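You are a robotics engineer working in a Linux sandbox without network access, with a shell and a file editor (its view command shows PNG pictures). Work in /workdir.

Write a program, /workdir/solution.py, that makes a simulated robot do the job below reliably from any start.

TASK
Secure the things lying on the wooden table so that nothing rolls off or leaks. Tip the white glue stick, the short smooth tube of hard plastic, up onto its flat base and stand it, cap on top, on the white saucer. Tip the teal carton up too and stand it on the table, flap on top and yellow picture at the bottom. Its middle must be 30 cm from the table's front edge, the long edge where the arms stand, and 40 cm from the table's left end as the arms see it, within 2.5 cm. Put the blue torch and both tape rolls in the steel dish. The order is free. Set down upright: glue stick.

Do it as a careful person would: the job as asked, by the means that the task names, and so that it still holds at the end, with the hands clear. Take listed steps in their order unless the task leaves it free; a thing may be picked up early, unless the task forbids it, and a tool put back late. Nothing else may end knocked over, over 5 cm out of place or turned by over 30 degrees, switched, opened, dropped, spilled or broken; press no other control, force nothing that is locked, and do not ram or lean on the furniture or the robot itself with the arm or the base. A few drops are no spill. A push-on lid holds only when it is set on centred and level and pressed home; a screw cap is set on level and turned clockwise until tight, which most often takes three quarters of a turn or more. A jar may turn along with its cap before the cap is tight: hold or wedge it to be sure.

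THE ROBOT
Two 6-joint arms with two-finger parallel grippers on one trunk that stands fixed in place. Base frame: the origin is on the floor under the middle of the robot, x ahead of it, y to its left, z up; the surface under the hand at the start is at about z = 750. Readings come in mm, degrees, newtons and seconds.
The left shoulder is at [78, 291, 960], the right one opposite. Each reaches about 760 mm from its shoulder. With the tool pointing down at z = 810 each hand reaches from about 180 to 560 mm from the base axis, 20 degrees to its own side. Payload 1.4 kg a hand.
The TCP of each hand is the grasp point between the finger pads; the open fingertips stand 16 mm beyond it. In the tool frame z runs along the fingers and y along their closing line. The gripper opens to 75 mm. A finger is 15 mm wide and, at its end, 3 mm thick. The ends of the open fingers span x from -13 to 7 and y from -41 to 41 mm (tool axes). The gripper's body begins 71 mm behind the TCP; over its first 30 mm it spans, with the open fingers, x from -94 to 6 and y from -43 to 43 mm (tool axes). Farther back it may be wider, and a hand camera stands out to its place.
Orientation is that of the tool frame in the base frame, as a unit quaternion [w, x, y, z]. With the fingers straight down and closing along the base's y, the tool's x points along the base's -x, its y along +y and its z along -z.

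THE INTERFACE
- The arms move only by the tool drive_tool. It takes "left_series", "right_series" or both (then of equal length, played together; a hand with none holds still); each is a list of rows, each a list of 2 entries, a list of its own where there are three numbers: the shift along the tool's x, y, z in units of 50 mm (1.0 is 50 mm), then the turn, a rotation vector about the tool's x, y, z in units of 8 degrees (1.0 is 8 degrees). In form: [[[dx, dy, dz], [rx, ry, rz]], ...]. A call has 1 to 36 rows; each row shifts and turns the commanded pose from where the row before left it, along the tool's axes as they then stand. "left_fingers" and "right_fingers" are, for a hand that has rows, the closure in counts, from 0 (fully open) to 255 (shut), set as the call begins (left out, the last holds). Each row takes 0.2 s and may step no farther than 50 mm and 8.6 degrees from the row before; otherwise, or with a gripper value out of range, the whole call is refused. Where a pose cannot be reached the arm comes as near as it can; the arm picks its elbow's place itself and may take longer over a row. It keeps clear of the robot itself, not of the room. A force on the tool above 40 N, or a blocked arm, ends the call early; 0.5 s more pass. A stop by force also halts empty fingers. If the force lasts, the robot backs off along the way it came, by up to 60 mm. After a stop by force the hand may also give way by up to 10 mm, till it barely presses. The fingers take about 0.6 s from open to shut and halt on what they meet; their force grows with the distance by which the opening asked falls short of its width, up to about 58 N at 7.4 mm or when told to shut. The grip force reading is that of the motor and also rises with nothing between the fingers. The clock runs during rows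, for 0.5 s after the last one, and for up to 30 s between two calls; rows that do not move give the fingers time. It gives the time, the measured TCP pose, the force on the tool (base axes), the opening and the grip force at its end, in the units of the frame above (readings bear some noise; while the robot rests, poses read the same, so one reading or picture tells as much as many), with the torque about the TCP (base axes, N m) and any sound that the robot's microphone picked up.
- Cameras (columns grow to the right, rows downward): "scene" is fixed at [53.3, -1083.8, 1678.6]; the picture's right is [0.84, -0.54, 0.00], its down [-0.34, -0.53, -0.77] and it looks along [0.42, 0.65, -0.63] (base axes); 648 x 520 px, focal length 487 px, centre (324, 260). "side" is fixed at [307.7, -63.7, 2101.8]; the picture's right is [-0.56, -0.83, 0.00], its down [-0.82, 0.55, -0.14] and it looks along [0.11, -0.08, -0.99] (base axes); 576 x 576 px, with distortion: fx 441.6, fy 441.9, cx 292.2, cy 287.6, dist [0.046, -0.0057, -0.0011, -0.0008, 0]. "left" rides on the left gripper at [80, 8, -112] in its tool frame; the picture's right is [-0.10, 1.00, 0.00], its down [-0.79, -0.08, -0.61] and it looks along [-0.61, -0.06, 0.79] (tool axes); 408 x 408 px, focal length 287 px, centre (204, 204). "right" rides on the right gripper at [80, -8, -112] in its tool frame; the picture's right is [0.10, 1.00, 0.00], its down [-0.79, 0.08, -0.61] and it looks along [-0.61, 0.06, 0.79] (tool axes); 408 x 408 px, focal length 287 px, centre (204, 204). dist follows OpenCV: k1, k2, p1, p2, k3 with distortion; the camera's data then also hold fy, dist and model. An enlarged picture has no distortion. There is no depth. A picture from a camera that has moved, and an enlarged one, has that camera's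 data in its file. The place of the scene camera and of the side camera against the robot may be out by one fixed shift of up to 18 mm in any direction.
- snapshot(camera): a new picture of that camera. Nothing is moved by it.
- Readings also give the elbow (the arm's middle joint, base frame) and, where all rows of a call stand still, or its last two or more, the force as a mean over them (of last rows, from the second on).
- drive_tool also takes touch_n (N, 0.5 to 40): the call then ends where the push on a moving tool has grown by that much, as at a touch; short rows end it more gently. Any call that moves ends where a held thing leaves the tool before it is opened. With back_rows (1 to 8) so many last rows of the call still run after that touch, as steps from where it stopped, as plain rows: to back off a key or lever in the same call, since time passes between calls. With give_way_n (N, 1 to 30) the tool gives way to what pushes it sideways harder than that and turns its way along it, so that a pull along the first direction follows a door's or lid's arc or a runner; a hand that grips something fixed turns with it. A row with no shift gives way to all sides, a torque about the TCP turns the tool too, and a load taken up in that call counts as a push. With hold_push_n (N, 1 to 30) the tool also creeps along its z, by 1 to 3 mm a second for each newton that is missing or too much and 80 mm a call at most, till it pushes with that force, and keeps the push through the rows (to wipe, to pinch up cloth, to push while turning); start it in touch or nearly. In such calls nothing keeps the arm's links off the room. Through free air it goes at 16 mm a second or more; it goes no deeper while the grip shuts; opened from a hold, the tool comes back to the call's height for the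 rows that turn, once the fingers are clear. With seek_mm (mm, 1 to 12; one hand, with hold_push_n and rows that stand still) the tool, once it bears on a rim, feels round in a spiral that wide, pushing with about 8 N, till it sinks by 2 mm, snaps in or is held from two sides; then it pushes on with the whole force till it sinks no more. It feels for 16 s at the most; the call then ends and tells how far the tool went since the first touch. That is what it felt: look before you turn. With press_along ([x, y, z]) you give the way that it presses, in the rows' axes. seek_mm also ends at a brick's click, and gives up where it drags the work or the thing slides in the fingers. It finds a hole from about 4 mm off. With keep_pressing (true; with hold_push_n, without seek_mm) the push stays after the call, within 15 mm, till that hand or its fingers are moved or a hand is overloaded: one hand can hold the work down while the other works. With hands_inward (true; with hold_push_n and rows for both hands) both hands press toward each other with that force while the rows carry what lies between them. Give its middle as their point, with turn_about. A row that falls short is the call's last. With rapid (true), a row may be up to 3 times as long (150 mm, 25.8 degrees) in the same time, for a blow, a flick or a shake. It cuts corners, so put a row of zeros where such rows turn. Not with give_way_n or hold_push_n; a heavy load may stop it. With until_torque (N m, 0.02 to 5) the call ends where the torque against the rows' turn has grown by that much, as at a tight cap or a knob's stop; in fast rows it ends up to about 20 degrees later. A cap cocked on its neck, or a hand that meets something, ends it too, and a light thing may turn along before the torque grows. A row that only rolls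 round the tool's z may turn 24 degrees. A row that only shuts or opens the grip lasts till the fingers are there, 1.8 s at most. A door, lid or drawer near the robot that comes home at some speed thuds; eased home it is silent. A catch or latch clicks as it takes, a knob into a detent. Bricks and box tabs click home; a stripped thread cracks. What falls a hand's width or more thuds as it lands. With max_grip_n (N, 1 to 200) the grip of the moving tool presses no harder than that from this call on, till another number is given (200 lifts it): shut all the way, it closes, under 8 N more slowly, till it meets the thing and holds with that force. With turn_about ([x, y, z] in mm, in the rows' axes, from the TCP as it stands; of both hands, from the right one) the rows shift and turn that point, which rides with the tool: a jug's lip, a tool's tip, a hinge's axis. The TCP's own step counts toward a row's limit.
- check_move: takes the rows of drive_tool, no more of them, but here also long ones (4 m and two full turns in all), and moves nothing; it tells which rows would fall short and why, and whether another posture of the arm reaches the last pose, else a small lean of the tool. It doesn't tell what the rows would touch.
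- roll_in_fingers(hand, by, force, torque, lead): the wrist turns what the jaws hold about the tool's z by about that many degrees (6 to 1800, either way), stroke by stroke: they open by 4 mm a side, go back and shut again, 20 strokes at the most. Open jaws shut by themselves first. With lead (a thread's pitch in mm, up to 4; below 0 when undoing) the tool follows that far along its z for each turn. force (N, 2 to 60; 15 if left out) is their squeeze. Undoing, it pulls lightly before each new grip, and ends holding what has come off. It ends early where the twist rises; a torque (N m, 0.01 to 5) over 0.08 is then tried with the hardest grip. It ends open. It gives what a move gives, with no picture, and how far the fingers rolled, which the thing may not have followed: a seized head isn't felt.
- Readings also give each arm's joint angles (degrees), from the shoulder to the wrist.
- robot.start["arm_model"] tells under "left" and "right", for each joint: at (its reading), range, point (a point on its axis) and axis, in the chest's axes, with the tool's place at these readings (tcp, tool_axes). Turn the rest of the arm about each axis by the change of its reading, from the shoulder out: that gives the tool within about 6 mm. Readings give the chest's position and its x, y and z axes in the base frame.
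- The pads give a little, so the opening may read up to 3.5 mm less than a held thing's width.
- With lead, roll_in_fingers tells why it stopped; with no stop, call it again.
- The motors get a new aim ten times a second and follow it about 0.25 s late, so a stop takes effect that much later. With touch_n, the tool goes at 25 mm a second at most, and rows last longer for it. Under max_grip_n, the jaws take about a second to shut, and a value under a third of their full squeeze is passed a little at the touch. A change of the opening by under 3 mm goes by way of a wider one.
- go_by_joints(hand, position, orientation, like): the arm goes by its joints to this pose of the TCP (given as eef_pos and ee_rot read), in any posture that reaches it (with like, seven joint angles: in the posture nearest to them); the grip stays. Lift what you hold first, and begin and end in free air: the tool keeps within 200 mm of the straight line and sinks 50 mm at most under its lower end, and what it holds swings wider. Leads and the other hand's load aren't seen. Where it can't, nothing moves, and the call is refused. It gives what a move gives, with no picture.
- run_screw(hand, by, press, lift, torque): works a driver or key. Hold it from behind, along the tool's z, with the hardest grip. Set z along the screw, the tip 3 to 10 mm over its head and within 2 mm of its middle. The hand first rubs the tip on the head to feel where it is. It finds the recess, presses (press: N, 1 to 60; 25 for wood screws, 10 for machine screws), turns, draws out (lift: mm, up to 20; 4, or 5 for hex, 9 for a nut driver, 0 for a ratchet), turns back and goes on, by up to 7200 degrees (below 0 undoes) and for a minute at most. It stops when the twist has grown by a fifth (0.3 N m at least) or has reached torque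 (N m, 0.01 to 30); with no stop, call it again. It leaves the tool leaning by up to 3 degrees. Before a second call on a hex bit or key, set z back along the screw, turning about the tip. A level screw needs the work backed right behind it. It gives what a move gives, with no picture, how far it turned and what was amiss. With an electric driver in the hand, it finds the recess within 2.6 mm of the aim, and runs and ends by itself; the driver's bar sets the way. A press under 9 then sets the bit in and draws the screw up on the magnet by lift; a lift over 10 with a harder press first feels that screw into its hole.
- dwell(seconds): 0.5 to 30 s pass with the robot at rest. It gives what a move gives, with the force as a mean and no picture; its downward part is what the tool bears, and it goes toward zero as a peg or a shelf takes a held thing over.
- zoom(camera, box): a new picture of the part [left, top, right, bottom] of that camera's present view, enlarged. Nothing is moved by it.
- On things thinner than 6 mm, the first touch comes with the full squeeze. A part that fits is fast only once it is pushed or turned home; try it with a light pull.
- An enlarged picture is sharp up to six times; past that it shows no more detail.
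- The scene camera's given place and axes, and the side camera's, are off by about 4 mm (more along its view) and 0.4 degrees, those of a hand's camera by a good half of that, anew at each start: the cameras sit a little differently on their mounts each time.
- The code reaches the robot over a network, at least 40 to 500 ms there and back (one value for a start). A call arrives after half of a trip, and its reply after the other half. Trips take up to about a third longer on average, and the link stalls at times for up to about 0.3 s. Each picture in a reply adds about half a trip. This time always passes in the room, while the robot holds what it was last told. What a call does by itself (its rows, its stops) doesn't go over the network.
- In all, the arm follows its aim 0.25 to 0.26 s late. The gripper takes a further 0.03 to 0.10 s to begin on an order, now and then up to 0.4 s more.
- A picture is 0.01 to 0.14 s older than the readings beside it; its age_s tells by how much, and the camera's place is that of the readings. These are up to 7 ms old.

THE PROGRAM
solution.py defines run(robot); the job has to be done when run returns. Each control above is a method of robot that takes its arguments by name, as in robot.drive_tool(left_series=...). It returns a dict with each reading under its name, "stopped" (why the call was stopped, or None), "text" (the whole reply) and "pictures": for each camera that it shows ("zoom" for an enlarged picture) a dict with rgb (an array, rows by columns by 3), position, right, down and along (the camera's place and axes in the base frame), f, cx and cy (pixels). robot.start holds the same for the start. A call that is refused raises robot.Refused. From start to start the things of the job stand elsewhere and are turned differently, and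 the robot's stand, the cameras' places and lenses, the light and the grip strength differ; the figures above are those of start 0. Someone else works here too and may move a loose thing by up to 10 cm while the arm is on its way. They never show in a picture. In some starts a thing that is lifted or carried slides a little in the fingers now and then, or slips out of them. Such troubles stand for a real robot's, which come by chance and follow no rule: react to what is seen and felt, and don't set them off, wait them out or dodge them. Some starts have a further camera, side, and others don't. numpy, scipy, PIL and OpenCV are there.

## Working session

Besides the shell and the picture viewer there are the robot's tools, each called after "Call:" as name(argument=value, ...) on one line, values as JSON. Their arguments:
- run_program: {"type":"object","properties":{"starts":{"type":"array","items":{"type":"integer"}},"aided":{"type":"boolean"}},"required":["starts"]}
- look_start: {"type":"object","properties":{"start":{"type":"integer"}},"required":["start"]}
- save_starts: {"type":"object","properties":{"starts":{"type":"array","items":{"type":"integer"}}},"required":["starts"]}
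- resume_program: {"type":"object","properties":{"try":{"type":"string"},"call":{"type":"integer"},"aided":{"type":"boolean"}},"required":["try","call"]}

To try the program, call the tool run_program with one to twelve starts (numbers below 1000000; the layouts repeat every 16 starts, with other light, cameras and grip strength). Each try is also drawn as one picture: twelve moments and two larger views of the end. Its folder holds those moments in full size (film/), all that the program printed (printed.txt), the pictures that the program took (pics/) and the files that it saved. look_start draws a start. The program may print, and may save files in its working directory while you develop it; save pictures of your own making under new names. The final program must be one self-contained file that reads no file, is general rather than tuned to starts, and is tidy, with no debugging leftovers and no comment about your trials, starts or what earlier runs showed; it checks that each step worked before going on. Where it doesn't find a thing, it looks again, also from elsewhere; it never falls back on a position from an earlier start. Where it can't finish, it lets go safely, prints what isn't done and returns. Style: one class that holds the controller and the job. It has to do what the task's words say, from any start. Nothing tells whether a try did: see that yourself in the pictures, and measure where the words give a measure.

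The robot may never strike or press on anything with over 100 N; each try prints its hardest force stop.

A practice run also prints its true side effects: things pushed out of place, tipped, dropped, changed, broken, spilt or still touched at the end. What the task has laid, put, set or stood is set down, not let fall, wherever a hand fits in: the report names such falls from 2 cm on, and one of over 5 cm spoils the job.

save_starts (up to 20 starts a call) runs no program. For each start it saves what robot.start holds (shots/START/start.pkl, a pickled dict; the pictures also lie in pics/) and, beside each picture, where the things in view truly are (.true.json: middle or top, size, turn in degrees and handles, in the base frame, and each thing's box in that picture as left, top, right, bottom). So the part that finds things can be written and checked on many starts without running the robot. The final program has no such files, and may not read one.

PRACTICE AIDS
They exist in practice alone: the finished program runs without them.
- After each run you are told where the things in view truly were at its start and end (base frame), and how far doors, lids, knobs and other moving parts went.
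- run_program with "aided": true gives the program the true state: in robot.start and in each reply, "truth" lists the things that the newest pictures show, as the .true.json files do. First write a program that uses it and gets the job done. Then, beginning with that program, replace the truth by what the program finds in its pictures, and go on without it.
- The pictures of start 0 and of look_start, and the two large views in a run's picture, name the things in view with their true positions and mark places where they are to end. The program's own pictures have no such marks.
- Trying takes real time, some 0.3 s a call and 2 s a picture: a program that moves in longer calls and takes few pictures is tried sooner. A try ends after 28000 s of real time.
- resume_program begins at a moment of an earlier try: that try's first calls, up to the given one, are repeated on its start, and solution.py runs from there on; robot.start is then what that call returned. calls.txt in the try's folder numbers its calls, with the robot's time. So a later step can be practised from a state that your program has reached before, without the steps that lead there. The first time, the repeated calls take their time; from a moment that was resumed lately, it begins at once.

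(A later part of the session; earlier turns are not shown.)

View /workdir/pics/t.png

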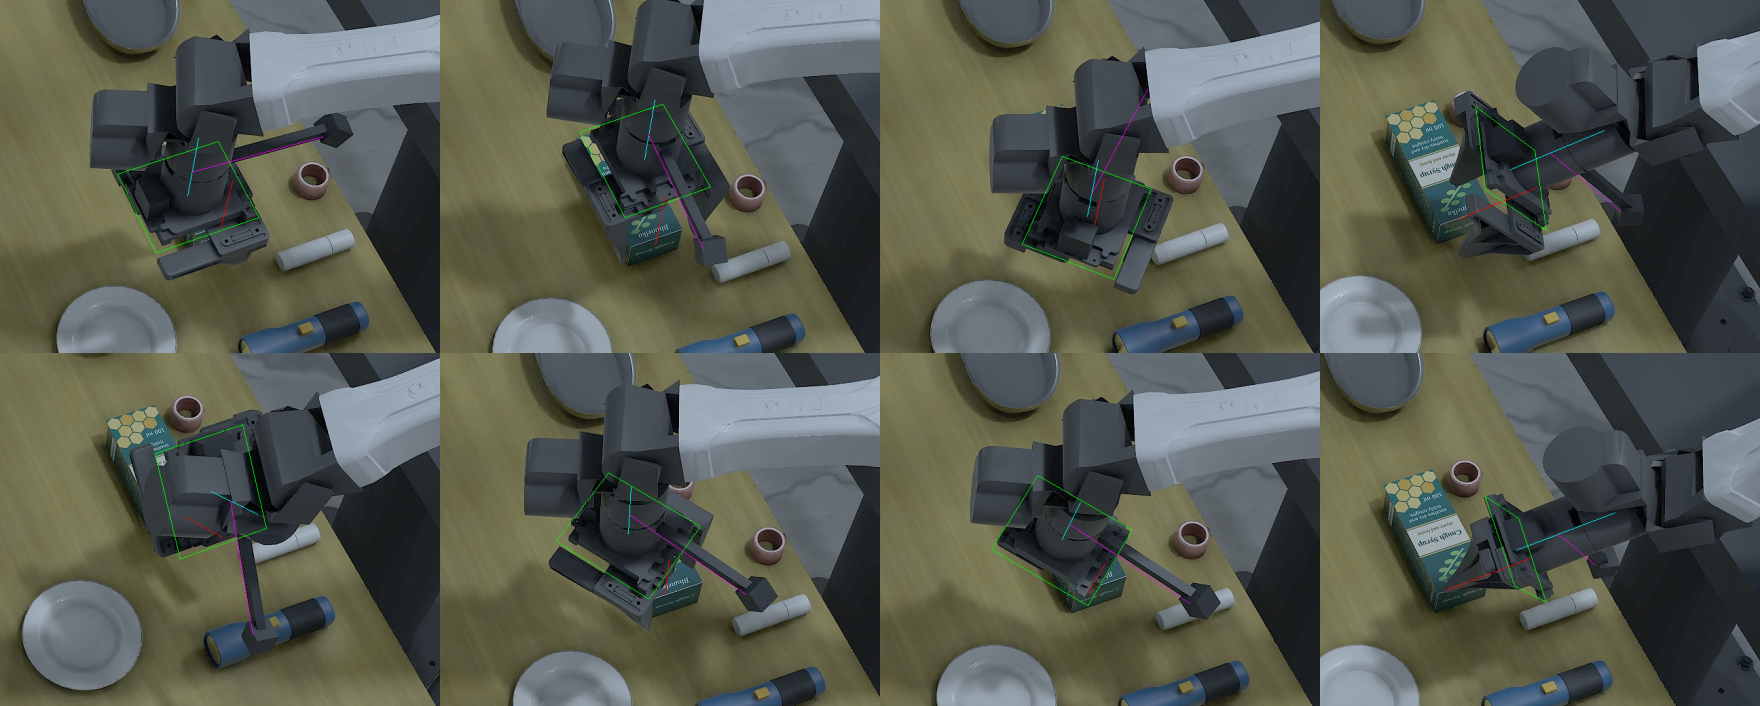

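```bash
cd /workdir; ls; ls dev dev/src runs; cat dev/build.sh; wc -l dev/src/*; cat dev/src/00_head.py dev/src/10_geo.py dev/src/20_motion.py
```

```text
dev
pics
runs
shots
solution.py
start0
dev:
__pycache__
build.sh
collect_body.py
core.py
dump.py
exp1.py
feas.py
kin.py
mont.py
pnp.py
rec.py
src
t1.py
t2.py
t3.py
t4.py
t5.py
t6.py
t7.py
t8.py
truepose.py

dev/src:
00_head.py
10_geo.py
20_motion.py
30_pictures.py
40_calib.py

runs:
002_start5
003_start5
006_start37
#!/bin/bash
# usage: build.sh [experiment file]; without one, the plain solution
cd /workdir/dev; cat src/*.py > core.py
if [ -n "$1" ]; then (cat core.py; echo; echo "import sys; sys.path.insert(0,'/workdir/dev')"; cat $1) > ../solution.py; else cp core.py ../solution.py; fi
   30 dev/src/00_head.py
  118 dev/src/10_geo.py
   42 dev/src/20_motion.py
   97 dev/src/30_pictures.py
  168 dev/src/40_calib.py
  455 total
"""Stand up the glue stick and the carton, and put the torch and the tape rolls in the dish.

Lengths are in mm and angles in degrees.  A pose is a 4 x 4 matrix in the base frame.
"""
from types import SimpleNamespace

import cv2
import numpy as np
from scipy.optimize import least_squares
from scipy.spatial.transform import Rotation

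X, Y, Z = np.eye(3)
TABLE = 750.0

# The arms: link lengths, and each hand camera's place and axes in the tool frame.
SIDES = {"left": 1, "right": -1}
UPPER_ARM, FOREARM, ELBOW_KINK = 264.0, 252.24, 13.76
WRIST, HAND, HAND_OFFSET = 74.0, 166.3, 44.0
CAMERA_AT, CAMERA_RIGHT, CAMERA_ALONG = (79.6, 7.7, -111.3), (-0.0974, 0.9952, 0.0), (-0.6091, -0.0596, 0.7909)
PARKED = np.array([-100.0, -25.0, 80.0, 80.0, 90.0, 0.0])
READY = np.array([-10.0, -5.0, 100.0, 80.0, 90.0, 0.0])

# Where the left hand looks from to calibrate itself (x, y, z, lean, heading); the right one mirrors it.
LOOKOUTS = ((380, 200, 930, 0, 0), (450, 240, 910, 0, -85), (400, 70, 910, 0, 35),
            (510, 60, 920, 28, -45), (500, 130, 910, 18, 55), (370, 150, 900, -12, -25))

# The part of the table's plane that is mapped: least x, least y, depth, width.
MAP = (150.0, -560.0, 660, 1040)


class TableJob:
    """The controller of both arms and the job that they do."""

    class Trouble(Exception):
        """A step didn't work."""

    def __init__(self, robot):
        self.robot = robot
        self.reading = robot.start
        ranges = np.delete(robot.start["arm_model"]["left"]["range"], 2, axis=0)
        self.low, self.high = ranges.T
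        self.aim = {side: self.read_pose(side) for side in SIDES}
        self.errors = {side: np.zeros(15) for side in SIDES}
        self.sights = []
        self.camera_error = np.zeros(6)
        self.grain = None

    # ---------------------------------------------------------------- geometry

    @staticmethod
    def pose(at=(0, 0, 0), turn=(0, 0, 0), axes=None):
        """Poses from places and either rotation vectors or matrices of axes."""
        if axes is None:
            turn = np.radians(turn)
            axes = Rotation.from_rotvec(turn.reshape(-1, 3)).as_matrix().reshape(turn.shape + (3,))
        at = np.asarray(at, float)
        out = np.zeros(np.broadcast_shapes(at.shape[:-1], axes.shape[:-2]) + (4, 4))
        out[..., :3, :3], out[..., :3, 3], out[..., 3, 3] = axes, at, 1
        return out

    @staticmethod
    def carry(pose, points):
        return points @ np.swapaxes(pose[..., :3, :3], -1, -2) + pose[..., None, :3, 3]

    @staticmethod
    def turn_of(pose):
        return np.degrees(Rotation.from_matrix(pose[..., :3, :3]).as_rotvec())

    def nudge(self, pose, step):
        """The pose shifted by step[:3] and turned about its own origin by step[3:], in base axes."""
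        return self.pose(pose[:3, 3] + step[..., :3], axes=self.pose(turn=step[..., 3:])[..., :3, :3] @ pose[:3, :3])

    # ---------------------------------------------------------------- the arms' model

    def forward(self, side, joints):
        """The tool's pose at these joint angles, and the elbow, wrist and wrist centre."""
        sign = SIDES[side]
        pan, lift, bend, pitch, swing, roll = np.moveaxis(np.radians(joints), -1, 0)[..., None]
        out = np.cos(pan) * X - sign * np.sin(pan) * Y
        across = np.cross(Z, out)
        upper, fore, down = (np.sin(a) * out + np.cos(a) * Z
                             for a in (lift, lift + bend - np.radians(ELBOW_KINK), lift + bend + pitch))
        elbow = np.array([60.0, 300 * sign, 960]) + 20 * out + UPPER_ARM * upper
        wrist = elbow + FOREARM * fore
        centre = wrist + WRIST * down
        z = np.sin(swing) * down - sign * np.cos(swing) * across
        inward = np.cross(across, down)
        x = np.cos(roll) * inward - sign * np.sin(roll) * np.cross(z, inward)
        tool = self.pose(centre + HAND * z + HAND_OFFSET * x, axes=np.stack([x, np.cross(z, x), z], -1))
        return tool, np.stack([elbow, wrist, centre], -2)

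    def inverse(self, side, tool):
        """The joint angles for a pose of the tool, and by how much the arm is longer than needed."""
        sign = SIDES[side]
        x, z = tool[..., :3, 0], tool[..., :3, 2]
        centre = tool[..., :3, 3] - HAND * z - HAND_OFFSET * x - [60.0, 300 * sign, 960]
        pan = np.arctan2(centre[..., 1], centre[..., 0])
        out = np.cos(pan)[..., None] * X + np.sin(pan)[..., None] * Y
        across = np.cross(Z, out)
        pitch = np.arctan2((z * out).sum(-1), z[..., 2])
        ahead = np.hypot(centre[..., 0], centre[..., 1]) - 20 - WRIST * np.sin(pitch)
        above = centre[..., 2] - WRIST * np.cos(pitch)
        span = np.hypot(ahead, above)
        lift = np.arctan2(ahead, above) - np.arccos(np.clip(
            (UPPER_ARM ** 2 + span ** 2 - FOREARM ** 2) / (2 * UPPER_ARM * span), -1, 1))
        bend = np.radians(ELBOW_KINK) + np.arccos(np.clip(
            (span ** 2 - UPPER_ARM ** 2 - FOREARM ** 2) / (2 * UPPER_ARM * FOREARM), -1, 1))
        inward = np.cos(pitch)[..., None] * out - np.sin(pitch)[..., None] * Z
        swing = np.arccos(np.clip(-sign * (z * across).sum(-1), -1, 1))
        roll = -sign * np.arctan2((x * np.cross(z, inward)).sum(-1), (x * inward).sum(-1))
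        pitch = (pitch - lift - bend + np.pi) % (2 * np.pi) - np.pi
        joints = np.degrees(np.stack([-sign * pan, lift, bend, pitch, swing, roll], -1))
        return joints, UPPER_ARM + FOREARM - span

    def tool_at(self, side, joints, errors=None):
        """Where the tool truly is when the joints read so."""
        errors = self.errors[side] if errors is None else errors
        return self.pose(errors[6:9]) @ self.forward(side, joints + errors[:6])[0]

    def joints_for(self, side, tool):
        """What the joints read when the tool truly is there, and their least distance from any limit."""
        errors = self.errors[side]
        joints, spare = self.inverse(side, self.pose(-errors[6:9]) @ tool)
        read = joints - errors[:6]
        room = np.minimum(np.minimum(joints, read) - self.low, self.high - np.maximum(joints, read)).min(-1)
        return read, np.minimum(room, spare / 2)

    def mount(self, side, errors=None):
        """The hand camera's pose in the tool frame."""
        errors = self.errors[side] if errors is None else errors
        mirror = np.array([1, SIDES[side], 1])
        right, along = CAMERA_RIGHT * mirror * SIDES[side], CAMERA_ALONG * mirror
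        return self.nudge(self.camera_pose(CAMERA_AT * mirror, right, along), errors[9:])

    def camera_pose(self, position, right, along):
        u, _, v = np.linalg.svd(np.stack([right, np.cross(along, right), along], 1))
        return self.pose(position, axes=u @ v)

    def read_pose(self, side):
        axes = Rotation.from_quat(np.roll(self.reading[side + "_ee_rot"], -1)).as_matrix()
        return self.pose(self.reading[side + "_eef_pos"], axes=axes)

    def joints(self, side):
        return self.inverse(side, self.read_pose(side))[0]

    def tool(self, side):
        return self.tool_at(side, self.joints(side))

    # ---------------------------------------------------------------- motion

    def drive(self, side, path, **options):
        """Command one row for each set of joint angles in the path; returns why the arm stopped, if it did."""
        poses = self.forward(side, np.asarray(path, float))[0]
        for first in range(0, len(poses), 36):
            part = poses[first:first + 36]
            steps = np.linalg.inv(np.concatenate([self.aim[side][None], part[:-1]])) @ part
            rows = np.stack([steps[:, :3, 3] / 50, self.turn_of(steps) / 8], 1).tolist()
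            self.reading = self.robot.drive_tool(**{side + "_series": rows}, **options)
            self.aim[side] = part[-1]
            if self.reading["stopped"]:
                self.aim[side] = self.read_pose(side)
                return self.reading["stopped"]
        return None

    def aimed(self, side):
        return self.inverse(side, self.aim[side])[0]

    def rows_along(self, side, corners, stride=36.0):
        """Joint angles from the present aim through these corners, evenly paced with a soft start and stop."""
        corners = np.vstack([self.aimed(side), corners])
        share = np.linspace(0, len(corners) - 1, 40 * len(corners))
        fine = np.stack([np.interp(share, np.arange(len(corners)), column) for column in corners.T], 1)
        poses = self.forward(side, fine)[0]
        steps = np.linalg.inv(poses[:-1]) @ poses[1:]
        cost = np.maximum(np.linalg.norm(steps[:, :3, 3], axis=1) / stride,
                          np.linalg.norm(self.turn_of(steps), axis=1) / min(7.5, stride / 3))
        cost = np.r_[0, np.cumsum(cost + 1e-9)]
        count = int(cost[-1]) + 5
        pace = np.minimum(1, np.minimum(np.arange(1, count + 1), np.arange(count, 0, -1)) / 3)
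        marks = np.cumsum(pace) / pace.sum() * cost[-1]
        return np.stack([np.interp(marks, cost, column) for column in fine.T], 1)

    def jump(self, side, joints):
        """Go by the joints through free air; this also makes the commanded pose known exactly."""
        target = self.forward(side, joints)[0]
        self.reading = self.robot.go_by_joints(
            hand=side, position=target[:3, 3].tolist(), like=np.insert(joints, 2, 0).tolist(),
            orientation=np.roll(Rotation.from_matrix(target[:3, :3]).as_quat(), 1).tolist())
        self.aim[side] = target
```

```bash
cd /workdir; cat dev/src/30_pictures.py dev/src/40_calib.py
```

```text
    # ---------------------------------------------------------------- pictures

    def picture(self, camera, box=None):
        """An enlarged picture of a camera, with the camera's corrected pose."""
        height, width = self.robot.start["pictures"][camera]["rgb"].shape[:2]
        box = np.clip([0, 0, width, height] if box is None else box, 0, [width, height] * 2)
        data = self.robot.zoom(camera=camera, box=[int(edge) for edge in box])["pictures"]["zoom"]
        shot = self.view(camera, data)
        shot.rgb = data["rgb"].astype(np.float32)
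        return shot

    def view(self, camera, data=None):
        """A camera's lens and present pose, without a picture."""
        data = self.robot.start["pictures"][camera] if data is None else data
        shot = SimpleNamespace(camera=camera, size=np.array(data["rgb"].shape[1::-1]), f=data["f"],
                               middle=np.array([data["cx"], data["cy"]]) - 0.5)
        if camera in SIDES:
            shot.joints = self.joints(camera)
        else:
            shot.stated = self.camera_pose(data["position"], data["right"], data["along"])
        self.place_camera(shot)
        return shot

    def place_camera(self, shot):
        if shot.camera in SIDES:
            shot.pose = self.tool_at(shot.camera, shot.joints) @ self.mount(shot.camera)
        else:
            shot.pose = self.nudge(shot.stated, self.camera_error * (shot.camera == "scene"))

    @staticmethod
    def project(shot, points):
        local = (points - shot.pose[:3, 3]) @ shot.pose[:3, :3]
        return shot.middle + shot.f * local[..., :2] / np.maximum(local[..., 2:], 1e-3)

    @staticmethod
    def hit(camera, rays, height=TABLE):
        """Where rays, given in a camera's axes, meet a level plane."""
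        rays = rays @ np.swapaxes(camera[..., :3, :3], -1, -2)
        origin = camera[..., None, :3, 3]
        return origin + rays * (height - origin[..., 2:]) / rays[..., 2:]

    @staticmethod
    def sample(image, at):
        """The image's values at (column, row) places; zero outside it."""
        flat = np.asarray(at, np.float32).reshape(-1, at.shape[-2], 2)
        return cv2.remap(image, flat, None, cv2.INTER_LINEAR).reshape(at.shape[:-1] + image.shape[2:])

    @staticmethod
    def from_above(shot, image, corner, shape, pitch=1.0, height=TABLE):
        """An image of the shot redrawn on a level plane, with rows along x and columns along y."""
        lens = np.array([[shot.f, 0, shot.middle[0]], [0, shot.f, shot.middle[1]], [0, 0, 1]])
        warp = lens @ shot.pose[:3, :3].T @ np.c_[pitch * Y, pitch * X, np.r_[corner, height] - shot.pose[:3, 3]]
        out = cv2.warpPerspective(image, warp, shape[::-1], flags=cv2.INTER_LINEAR | cv2.WARP_INVERSE_MAP)
        out[warp[2, 0] * np.arange(shape[1]) + warp[2, 1] * np.arange(shape[0])[:, None] + warp[2, 2] <= 0] = 0
        return out

    @staticmethod
    def blur(image, mask, sigma):
        """A blur that takes in the masked pixels only."""
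        return cv2.GaussianBlur(image * mask, (0, 0), sigma) / (cv2.GaussianBlur(mask, (0, 0), sigma) + 1e-6)

    @staticmethod
    def is_wood(rgb):
        red, green, blue = cv2.split(cv2.GaussianBlur(rgb, (0, 0), 1))
        return (blue < 0.76 * green) & (red > 0.82 * green) & (red < 1.45 * green) & (green > 10)

    def survey(self, camera="scene"):
        """Enlarged pictures of the working part of the table, joined into one of even brightness."""
        whole = self.view(camera)
        grid = np.stack(np.meshgrid(np.linspace(170, 730, 15), np.linspace(-480, 450, 24), [TABLE]), -1).reshape(-1, 3)
        spots = self.project(whole, grid)
        low, high = np.clip([spots.min(0), spots.max(0)], 0, whole.size).astype(int)
        scale = np.clip(1.25 * np.linalg.norm(whole.pose[:3, 3] - [450, 0, TABLE]) / whole.f, 2, 4)
        tile = (whole.size / scale).astype(int)
        counts = np.maximum(np.ceil((high - low - 8) / (tile - 8)), 1).astype(int)
        joined = SimpleNamespace(**vars(whole))
        joined.f, joined.middle = whole.f * scale, (whole.middle - low) * scale
        joined.size = ((high - low) * scale).astype(int)
        total, weight = np.zeros((*joined.size[::-1], 3), np.float32), np.zeros(joined.size[::-1], np.float32)
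        for top in np.linspace(low[1], max(high[1] - tile[1], 0), counts[1]):
            for left in np.linspace(low[0], max(high[0] - tile[0], 0), counts[0]):
                if not np.all((spots > [left, top]) & (spots < tile + [left, top]), axis=1).any():
                    continue
                shot = self.picture(camera, [left, top, left + tile[0], top + tile[1]])
                ratio = joined.f / shot.f
                warp = np.c_[ratio * np.eye(2), joined.middle - ratio * shot.middle]
                fade = np.minimum.outer(*[np.minimum(np.arange(n), np.arange(n)[::-1]) for n in shot.size[::-1]])
                fade = cv2.warpAffine(np.clip(fade - 1, 0, 20).astype(np.float32), warp, tuple(joined.size))
                rgb = cv2.warpAffine(shot.rgb, warp, tuple(joined.size), flags=cv2.INTER_CUBIC)
                shared = (fade > 0) & (weight > 0)
                if shared.sum() > 200:
                    rgb *= (total[shared] / weight[shared, None]).sum() / rgb[shared].sum()
                total += rgb * fade[..., None]
                weight += fade
        joined.rgb = np.maximum(total, 0) / np.maximum(weight, 1e-6)[..., None]
        return joined

    # ---------------------------------------------------------------- calibration on the wood's grain

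    def grain_of(self, shot, corner, shape, pitch, sigma):
        """The wood's grain seen from above, band-passed and of even contrast, and where there is wood."""
        rgb = self.from_above(shot, shot.rgb, corner, shape, pitch)
        rim = 2 * int(4.5 / pitch) + 1
        mask = cv2.erode(self.is_wood(rgb).astype(np.float32), np.ones((rim, rim)))
        light = np.log(rgb[..., 0] + rgb[..., 1] + 1e-3)
        band = (self.blur(light, mask, sigma / pitch) - self.blur(light, mask, 3 * sigma / pitch)) * mask
        return band / np.sqrt(self.blur(band * band, mask, 8 / pitch) + 1e-5), cv2.erode(mask, np.ones((3, 3)))

    def map_grain(self, overview):
        """Keep the grain, coarse and fine, with its slopes, as the map that the hand cameras are placed on."""
        self.grain = []
        for sigma in (2.0, 1.2):
            band, mask = self.grain_of(overview, MAP[:2], MAP[2:], 1.0, sigma)
            self.grain.append(cv2.merge([band, *np.gradient(band), mask]))

    def on_map(self, image, points):
        return self.sample(image, points[..., 1::-1] - MAP[1::-1])

    def grain_points(self, shot, pitch, sigma):
        """Shuffled points of the grain in a hand's picture: rays, values, slopes along y, and lines' headings."""
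        origin = shot.pose[:3, 3]
        reach = np.clip(1.5 * (origin[2] - TABLE), 280, 420)
        size = int(2 * reach / pitch)
        band, mask = self.grain_of(shot, origin[:2] - reach, (size, size), pitch, sigma)
        cells = np.argwhere(mask > 0)
        cells = np.random.default_rng(0).permutation(cells[np.hypot(*(cells * pitch - reach).T) < reach])[:20000]
        points = np.c_[origin[:2] - reach + cells * pitch, np.full(len(cells), TABLE)]
        slope_x, slope_y = np.gradient(band, pitch)
        heading = (cv2.GaussianBlur(part * mask, (0, 0), 8 / pitch)[tuple(cells.T)]
                   for part in (slope_x ** 2 - slope_y ** 2, 2 * slope_x * slope_y, slope_x ** 2 + slope_y ** 2))
        cosine, sine, energy = heading
        return ((points - origin) @ shot.pose[:3, :3], band[tuple(cells.T)], slope_y[tuple(cells.T)],
                (cosine + 1j * sine) / (energy + 1e-9))

    def settle_on_grain(self, camera, rays, values, layer, rounds, damping=0.01):
        """Refine a camera's pose until its grain lies on the map's; returns the pose and their correlation."""
        for _ in range(rounds):
            points = self.hit(camera, rays)
            arms = points - camera[:3, 3]
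            found = self.on_map(layer, points)
            slope = np.c_[found[:, 1:3], -(found[:, 1:3] * arms[:, :2]).sum(1) / arms[:, 2]]
            rates = np.c_[slope, np.radians(np.cross(arms, slope))]
            seen = found[:, 3] > 0.99
            misfit = values - found[:, 0]
            weighted = rates * (0.1 * seen / (1 + misfit ** 2))[:, None]
            camera = self.nudge(camera, 1.5 * np.linalg.solve(weighted.T @ rates + damping * np.eye(6),
                                                              weighted.T @ misfit))
        ours, theirs = values[seen], found[seen, 0]
        return camera, (ours @ theirs) / np.sqrt((ours @ ours) * (theirs @ theirs) + 1e-9) * (seen.mean() > 0.3)

    def search_grain(self, shot):
        """Bring a hand camera that may be several degrees off near its true pose."""
        rays, _, _, heading = (part[:1500] for part in self.grain_points(shot, 1.5, 1.3))
        if len(rays) < 1500:
            return
        rays = rays @ shot.pose[:3, :3].T
        lever = np.linalg.inv(self.mount(shot.camera))

        def turned(camera, turn):
            return self.nudge(camera @ lever, np.r_[0, 0, 0, turn]) @ np.linalg.inv(lever)

        def crooked(lean):
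            line = np.array([lean[0], 1, lean[1]]) - rays * lean[1] / rays[:, 2:]
            return np.r_[abs(heading) ** 3 * (np.arctan2(-line[:, 0], line[:, 1]) - np.angle(heading) / 2), lean * 0.05]

        # The grain runs along the table, which gives two angles; the third, the height and x are searched.
        lean = least_squares(crooked, [0, 0], loss="cauchy", f_scale=0.02).x
        shot.pose = turned(shot.pose, np.degrees([-lean[1], 0, lean[0]]))
        rays, values, _, _ = self.grain_points(shot, 2.0, 2.0)
        band = np.ascontiguousarray(self.grain[0][..., 0])
        trials = []
        for pitch in range(-9, 10):
            for rise in range(-20, 21, 4):
                cameras = self.pose(np.arange(-30, 31, 2)[:, None] * X + rise * Z) @ turned(shot.pose, pitch * Y)
                fits = self.on_map(band, self.hit(cameras, rays[:800])) @ values[:800]
                trials.append((fits.max(), cameras[fits.argmax()]))
        trials.sort(key=lambda trial: -trial[0])
        shot.pose = max((self.settle_on_grain(camera, rays[:2000], values[:2000], self.grain[0], 8, 0.3)
                         for _, camera in trials[:12]), key=lambda result: result[1])[0]

    def locate_camera(self, shot, search):
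        """Find a hand camera's true pose from the grain; returns whether that succeeded."""
        if search:
            self.search_grain(shot)
        else:
            rays, values, _, _ = self.grain_points(shot, 2.0, 2.0)
            if len(rays) < 1500:
                return False
            shot.pose = self.settle_on_grain(shot.pose, rays[:3000], values[:3000], self.grain[0], 8, 0.3)[0]
        rays, values, slopes, _ = self.grain_points(shot, 1.2, 1.2)
        if len(rays) < 5000:
            return False
        camera = self.settle_on_grain(shot.pose, rays[:5000], values[:5000], self.grain[1], 6)[0]
        # Only scratches and specks tell the place along the grain.
        shifts = np.arange(-35, 36)
        cameras = self.pose(shifts[:, None] * Y) @ camera
        fits = self.on_map(np.ascontiguousarray(self.grain[1][..., 2]), self.hit(cameras, rays)) @ slopes
        best = fits.argmax()
        shot.pose, match = self.settle_on_grain(cameras[best], rays, values, self.grain[1], 10)
        shot.rays = rays[:24]
        shot.match = match
        return match > 0.55 and fits[best] > 1.6 * fits[abs(shifts - shifts[best]) > 6].max()

    def learn_from(self, shot, search=False):
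        """Place a hand's picture on the map and, if that works, keep it for the calibration."""
        if self.locate_camera(shot, search):
            shot.points = self.hit(shot.pose, shot.rays)
            self.sights.append(shot)
            self.fit_errors([shot.camera])
            return True
        self.place_camera(shot)
        return False

    def fit_errors(self, sides, overview=None):
        """Fit the joints' zeros, the shoulders' places and the cameras' mounts, and with an overview its camera."""
        spread = np.r_[[1.0] * 3, [4.0] * 3, [15.0] * 3, [2.0] * 3, [0.25] * 3]
        sights = {side: [shot for shot in self.sights if shot.camera == side] for side in sides}
        stacks = {side: [np.array([getattr(shot, name) for shot in shots]) for name in ("joints", "rays", "points")]
                  for side, shots in sights.items()}

        def misfit(values):
            parts = [values[-6:] / ([10.0] * 3 + [0.4] * 3)]
            for index, (side, (joints, rays, points)) in enumerate(stacks.items()):
                errors = values[15 * index:15 * index + 15]
                if overview is not None:
                    seen = (points - overview.pose[:3, 3]) @ overview.pose[:3, :3]
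                    points = self.hit(self.nudge(overview.stated, values[-6:]), seen)
                cameras = self.tool_at(side, joints, errors) @ self.mount(side, errors)
                parts += [errors / spread, (self.hit(cameras, rays) - points)[..., :2].ravel() / 1.5]
            return np.concatenate(parts)

        start = np.concatenate([self.errors[side] for side in sides] + [self.camera_error])
        values = least_squares(misfit, start, loss="soft_l1", f_scale=2, x_scale="jac", ftol=1e-4).x
        for index, side in enumerate(sides):
            self.errors[side] = values[15 * index:15 * index + 15]
        if overview is not None:
            self.camera_error = values[-6:]

    def looking_down(self, at, lean=0.0, heading=0.0):
        """The tool at a place, leaning forward from straight down and then turned about the vertical."""
        return self.pose(at, heading * Z) @ self.pose(turn=(180 - lean) * Y)

    def calibrate(self, overview):
        """Look at the table from several postures of each arm and learn the arms' and the overview's errors."""
        self.map_grain(overview)
        for side, sign in SIDES.items():
            self.jump(side, READY)
            for x, y, z, lean, heading in LOOKOUTS:
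                target = self.looking_down([x, sign * y, z], lean, sign * heading)
                self.drive(side, self.rows_along(side, self.inverse(side, target)[0]))
                self.learn_from(self.picture(side), search=True)
            self.drive(side, self.rows_along(side, [READY, PARKED]))
            if sum(shot.camera == side for shot in self.sights) < 3:
                raise self.Trouble(f"the {side} hand's camera can't be placed over the table")
        for _ in range(2):
            self.fit_errors(list(SIDES), overview)
            self.place_camera(overview)
            self.map_grain(overview)
            for shot in self.sights:
                self.place_camera(shot)
            self.sights = [shot for shot in self.sights if self.locate_camera(shot, False)]
            for shot in self.sights:
                shot.points = self.hit(shot.pose, shot.rays)
        self.fit_errors(list(SIDES))
```

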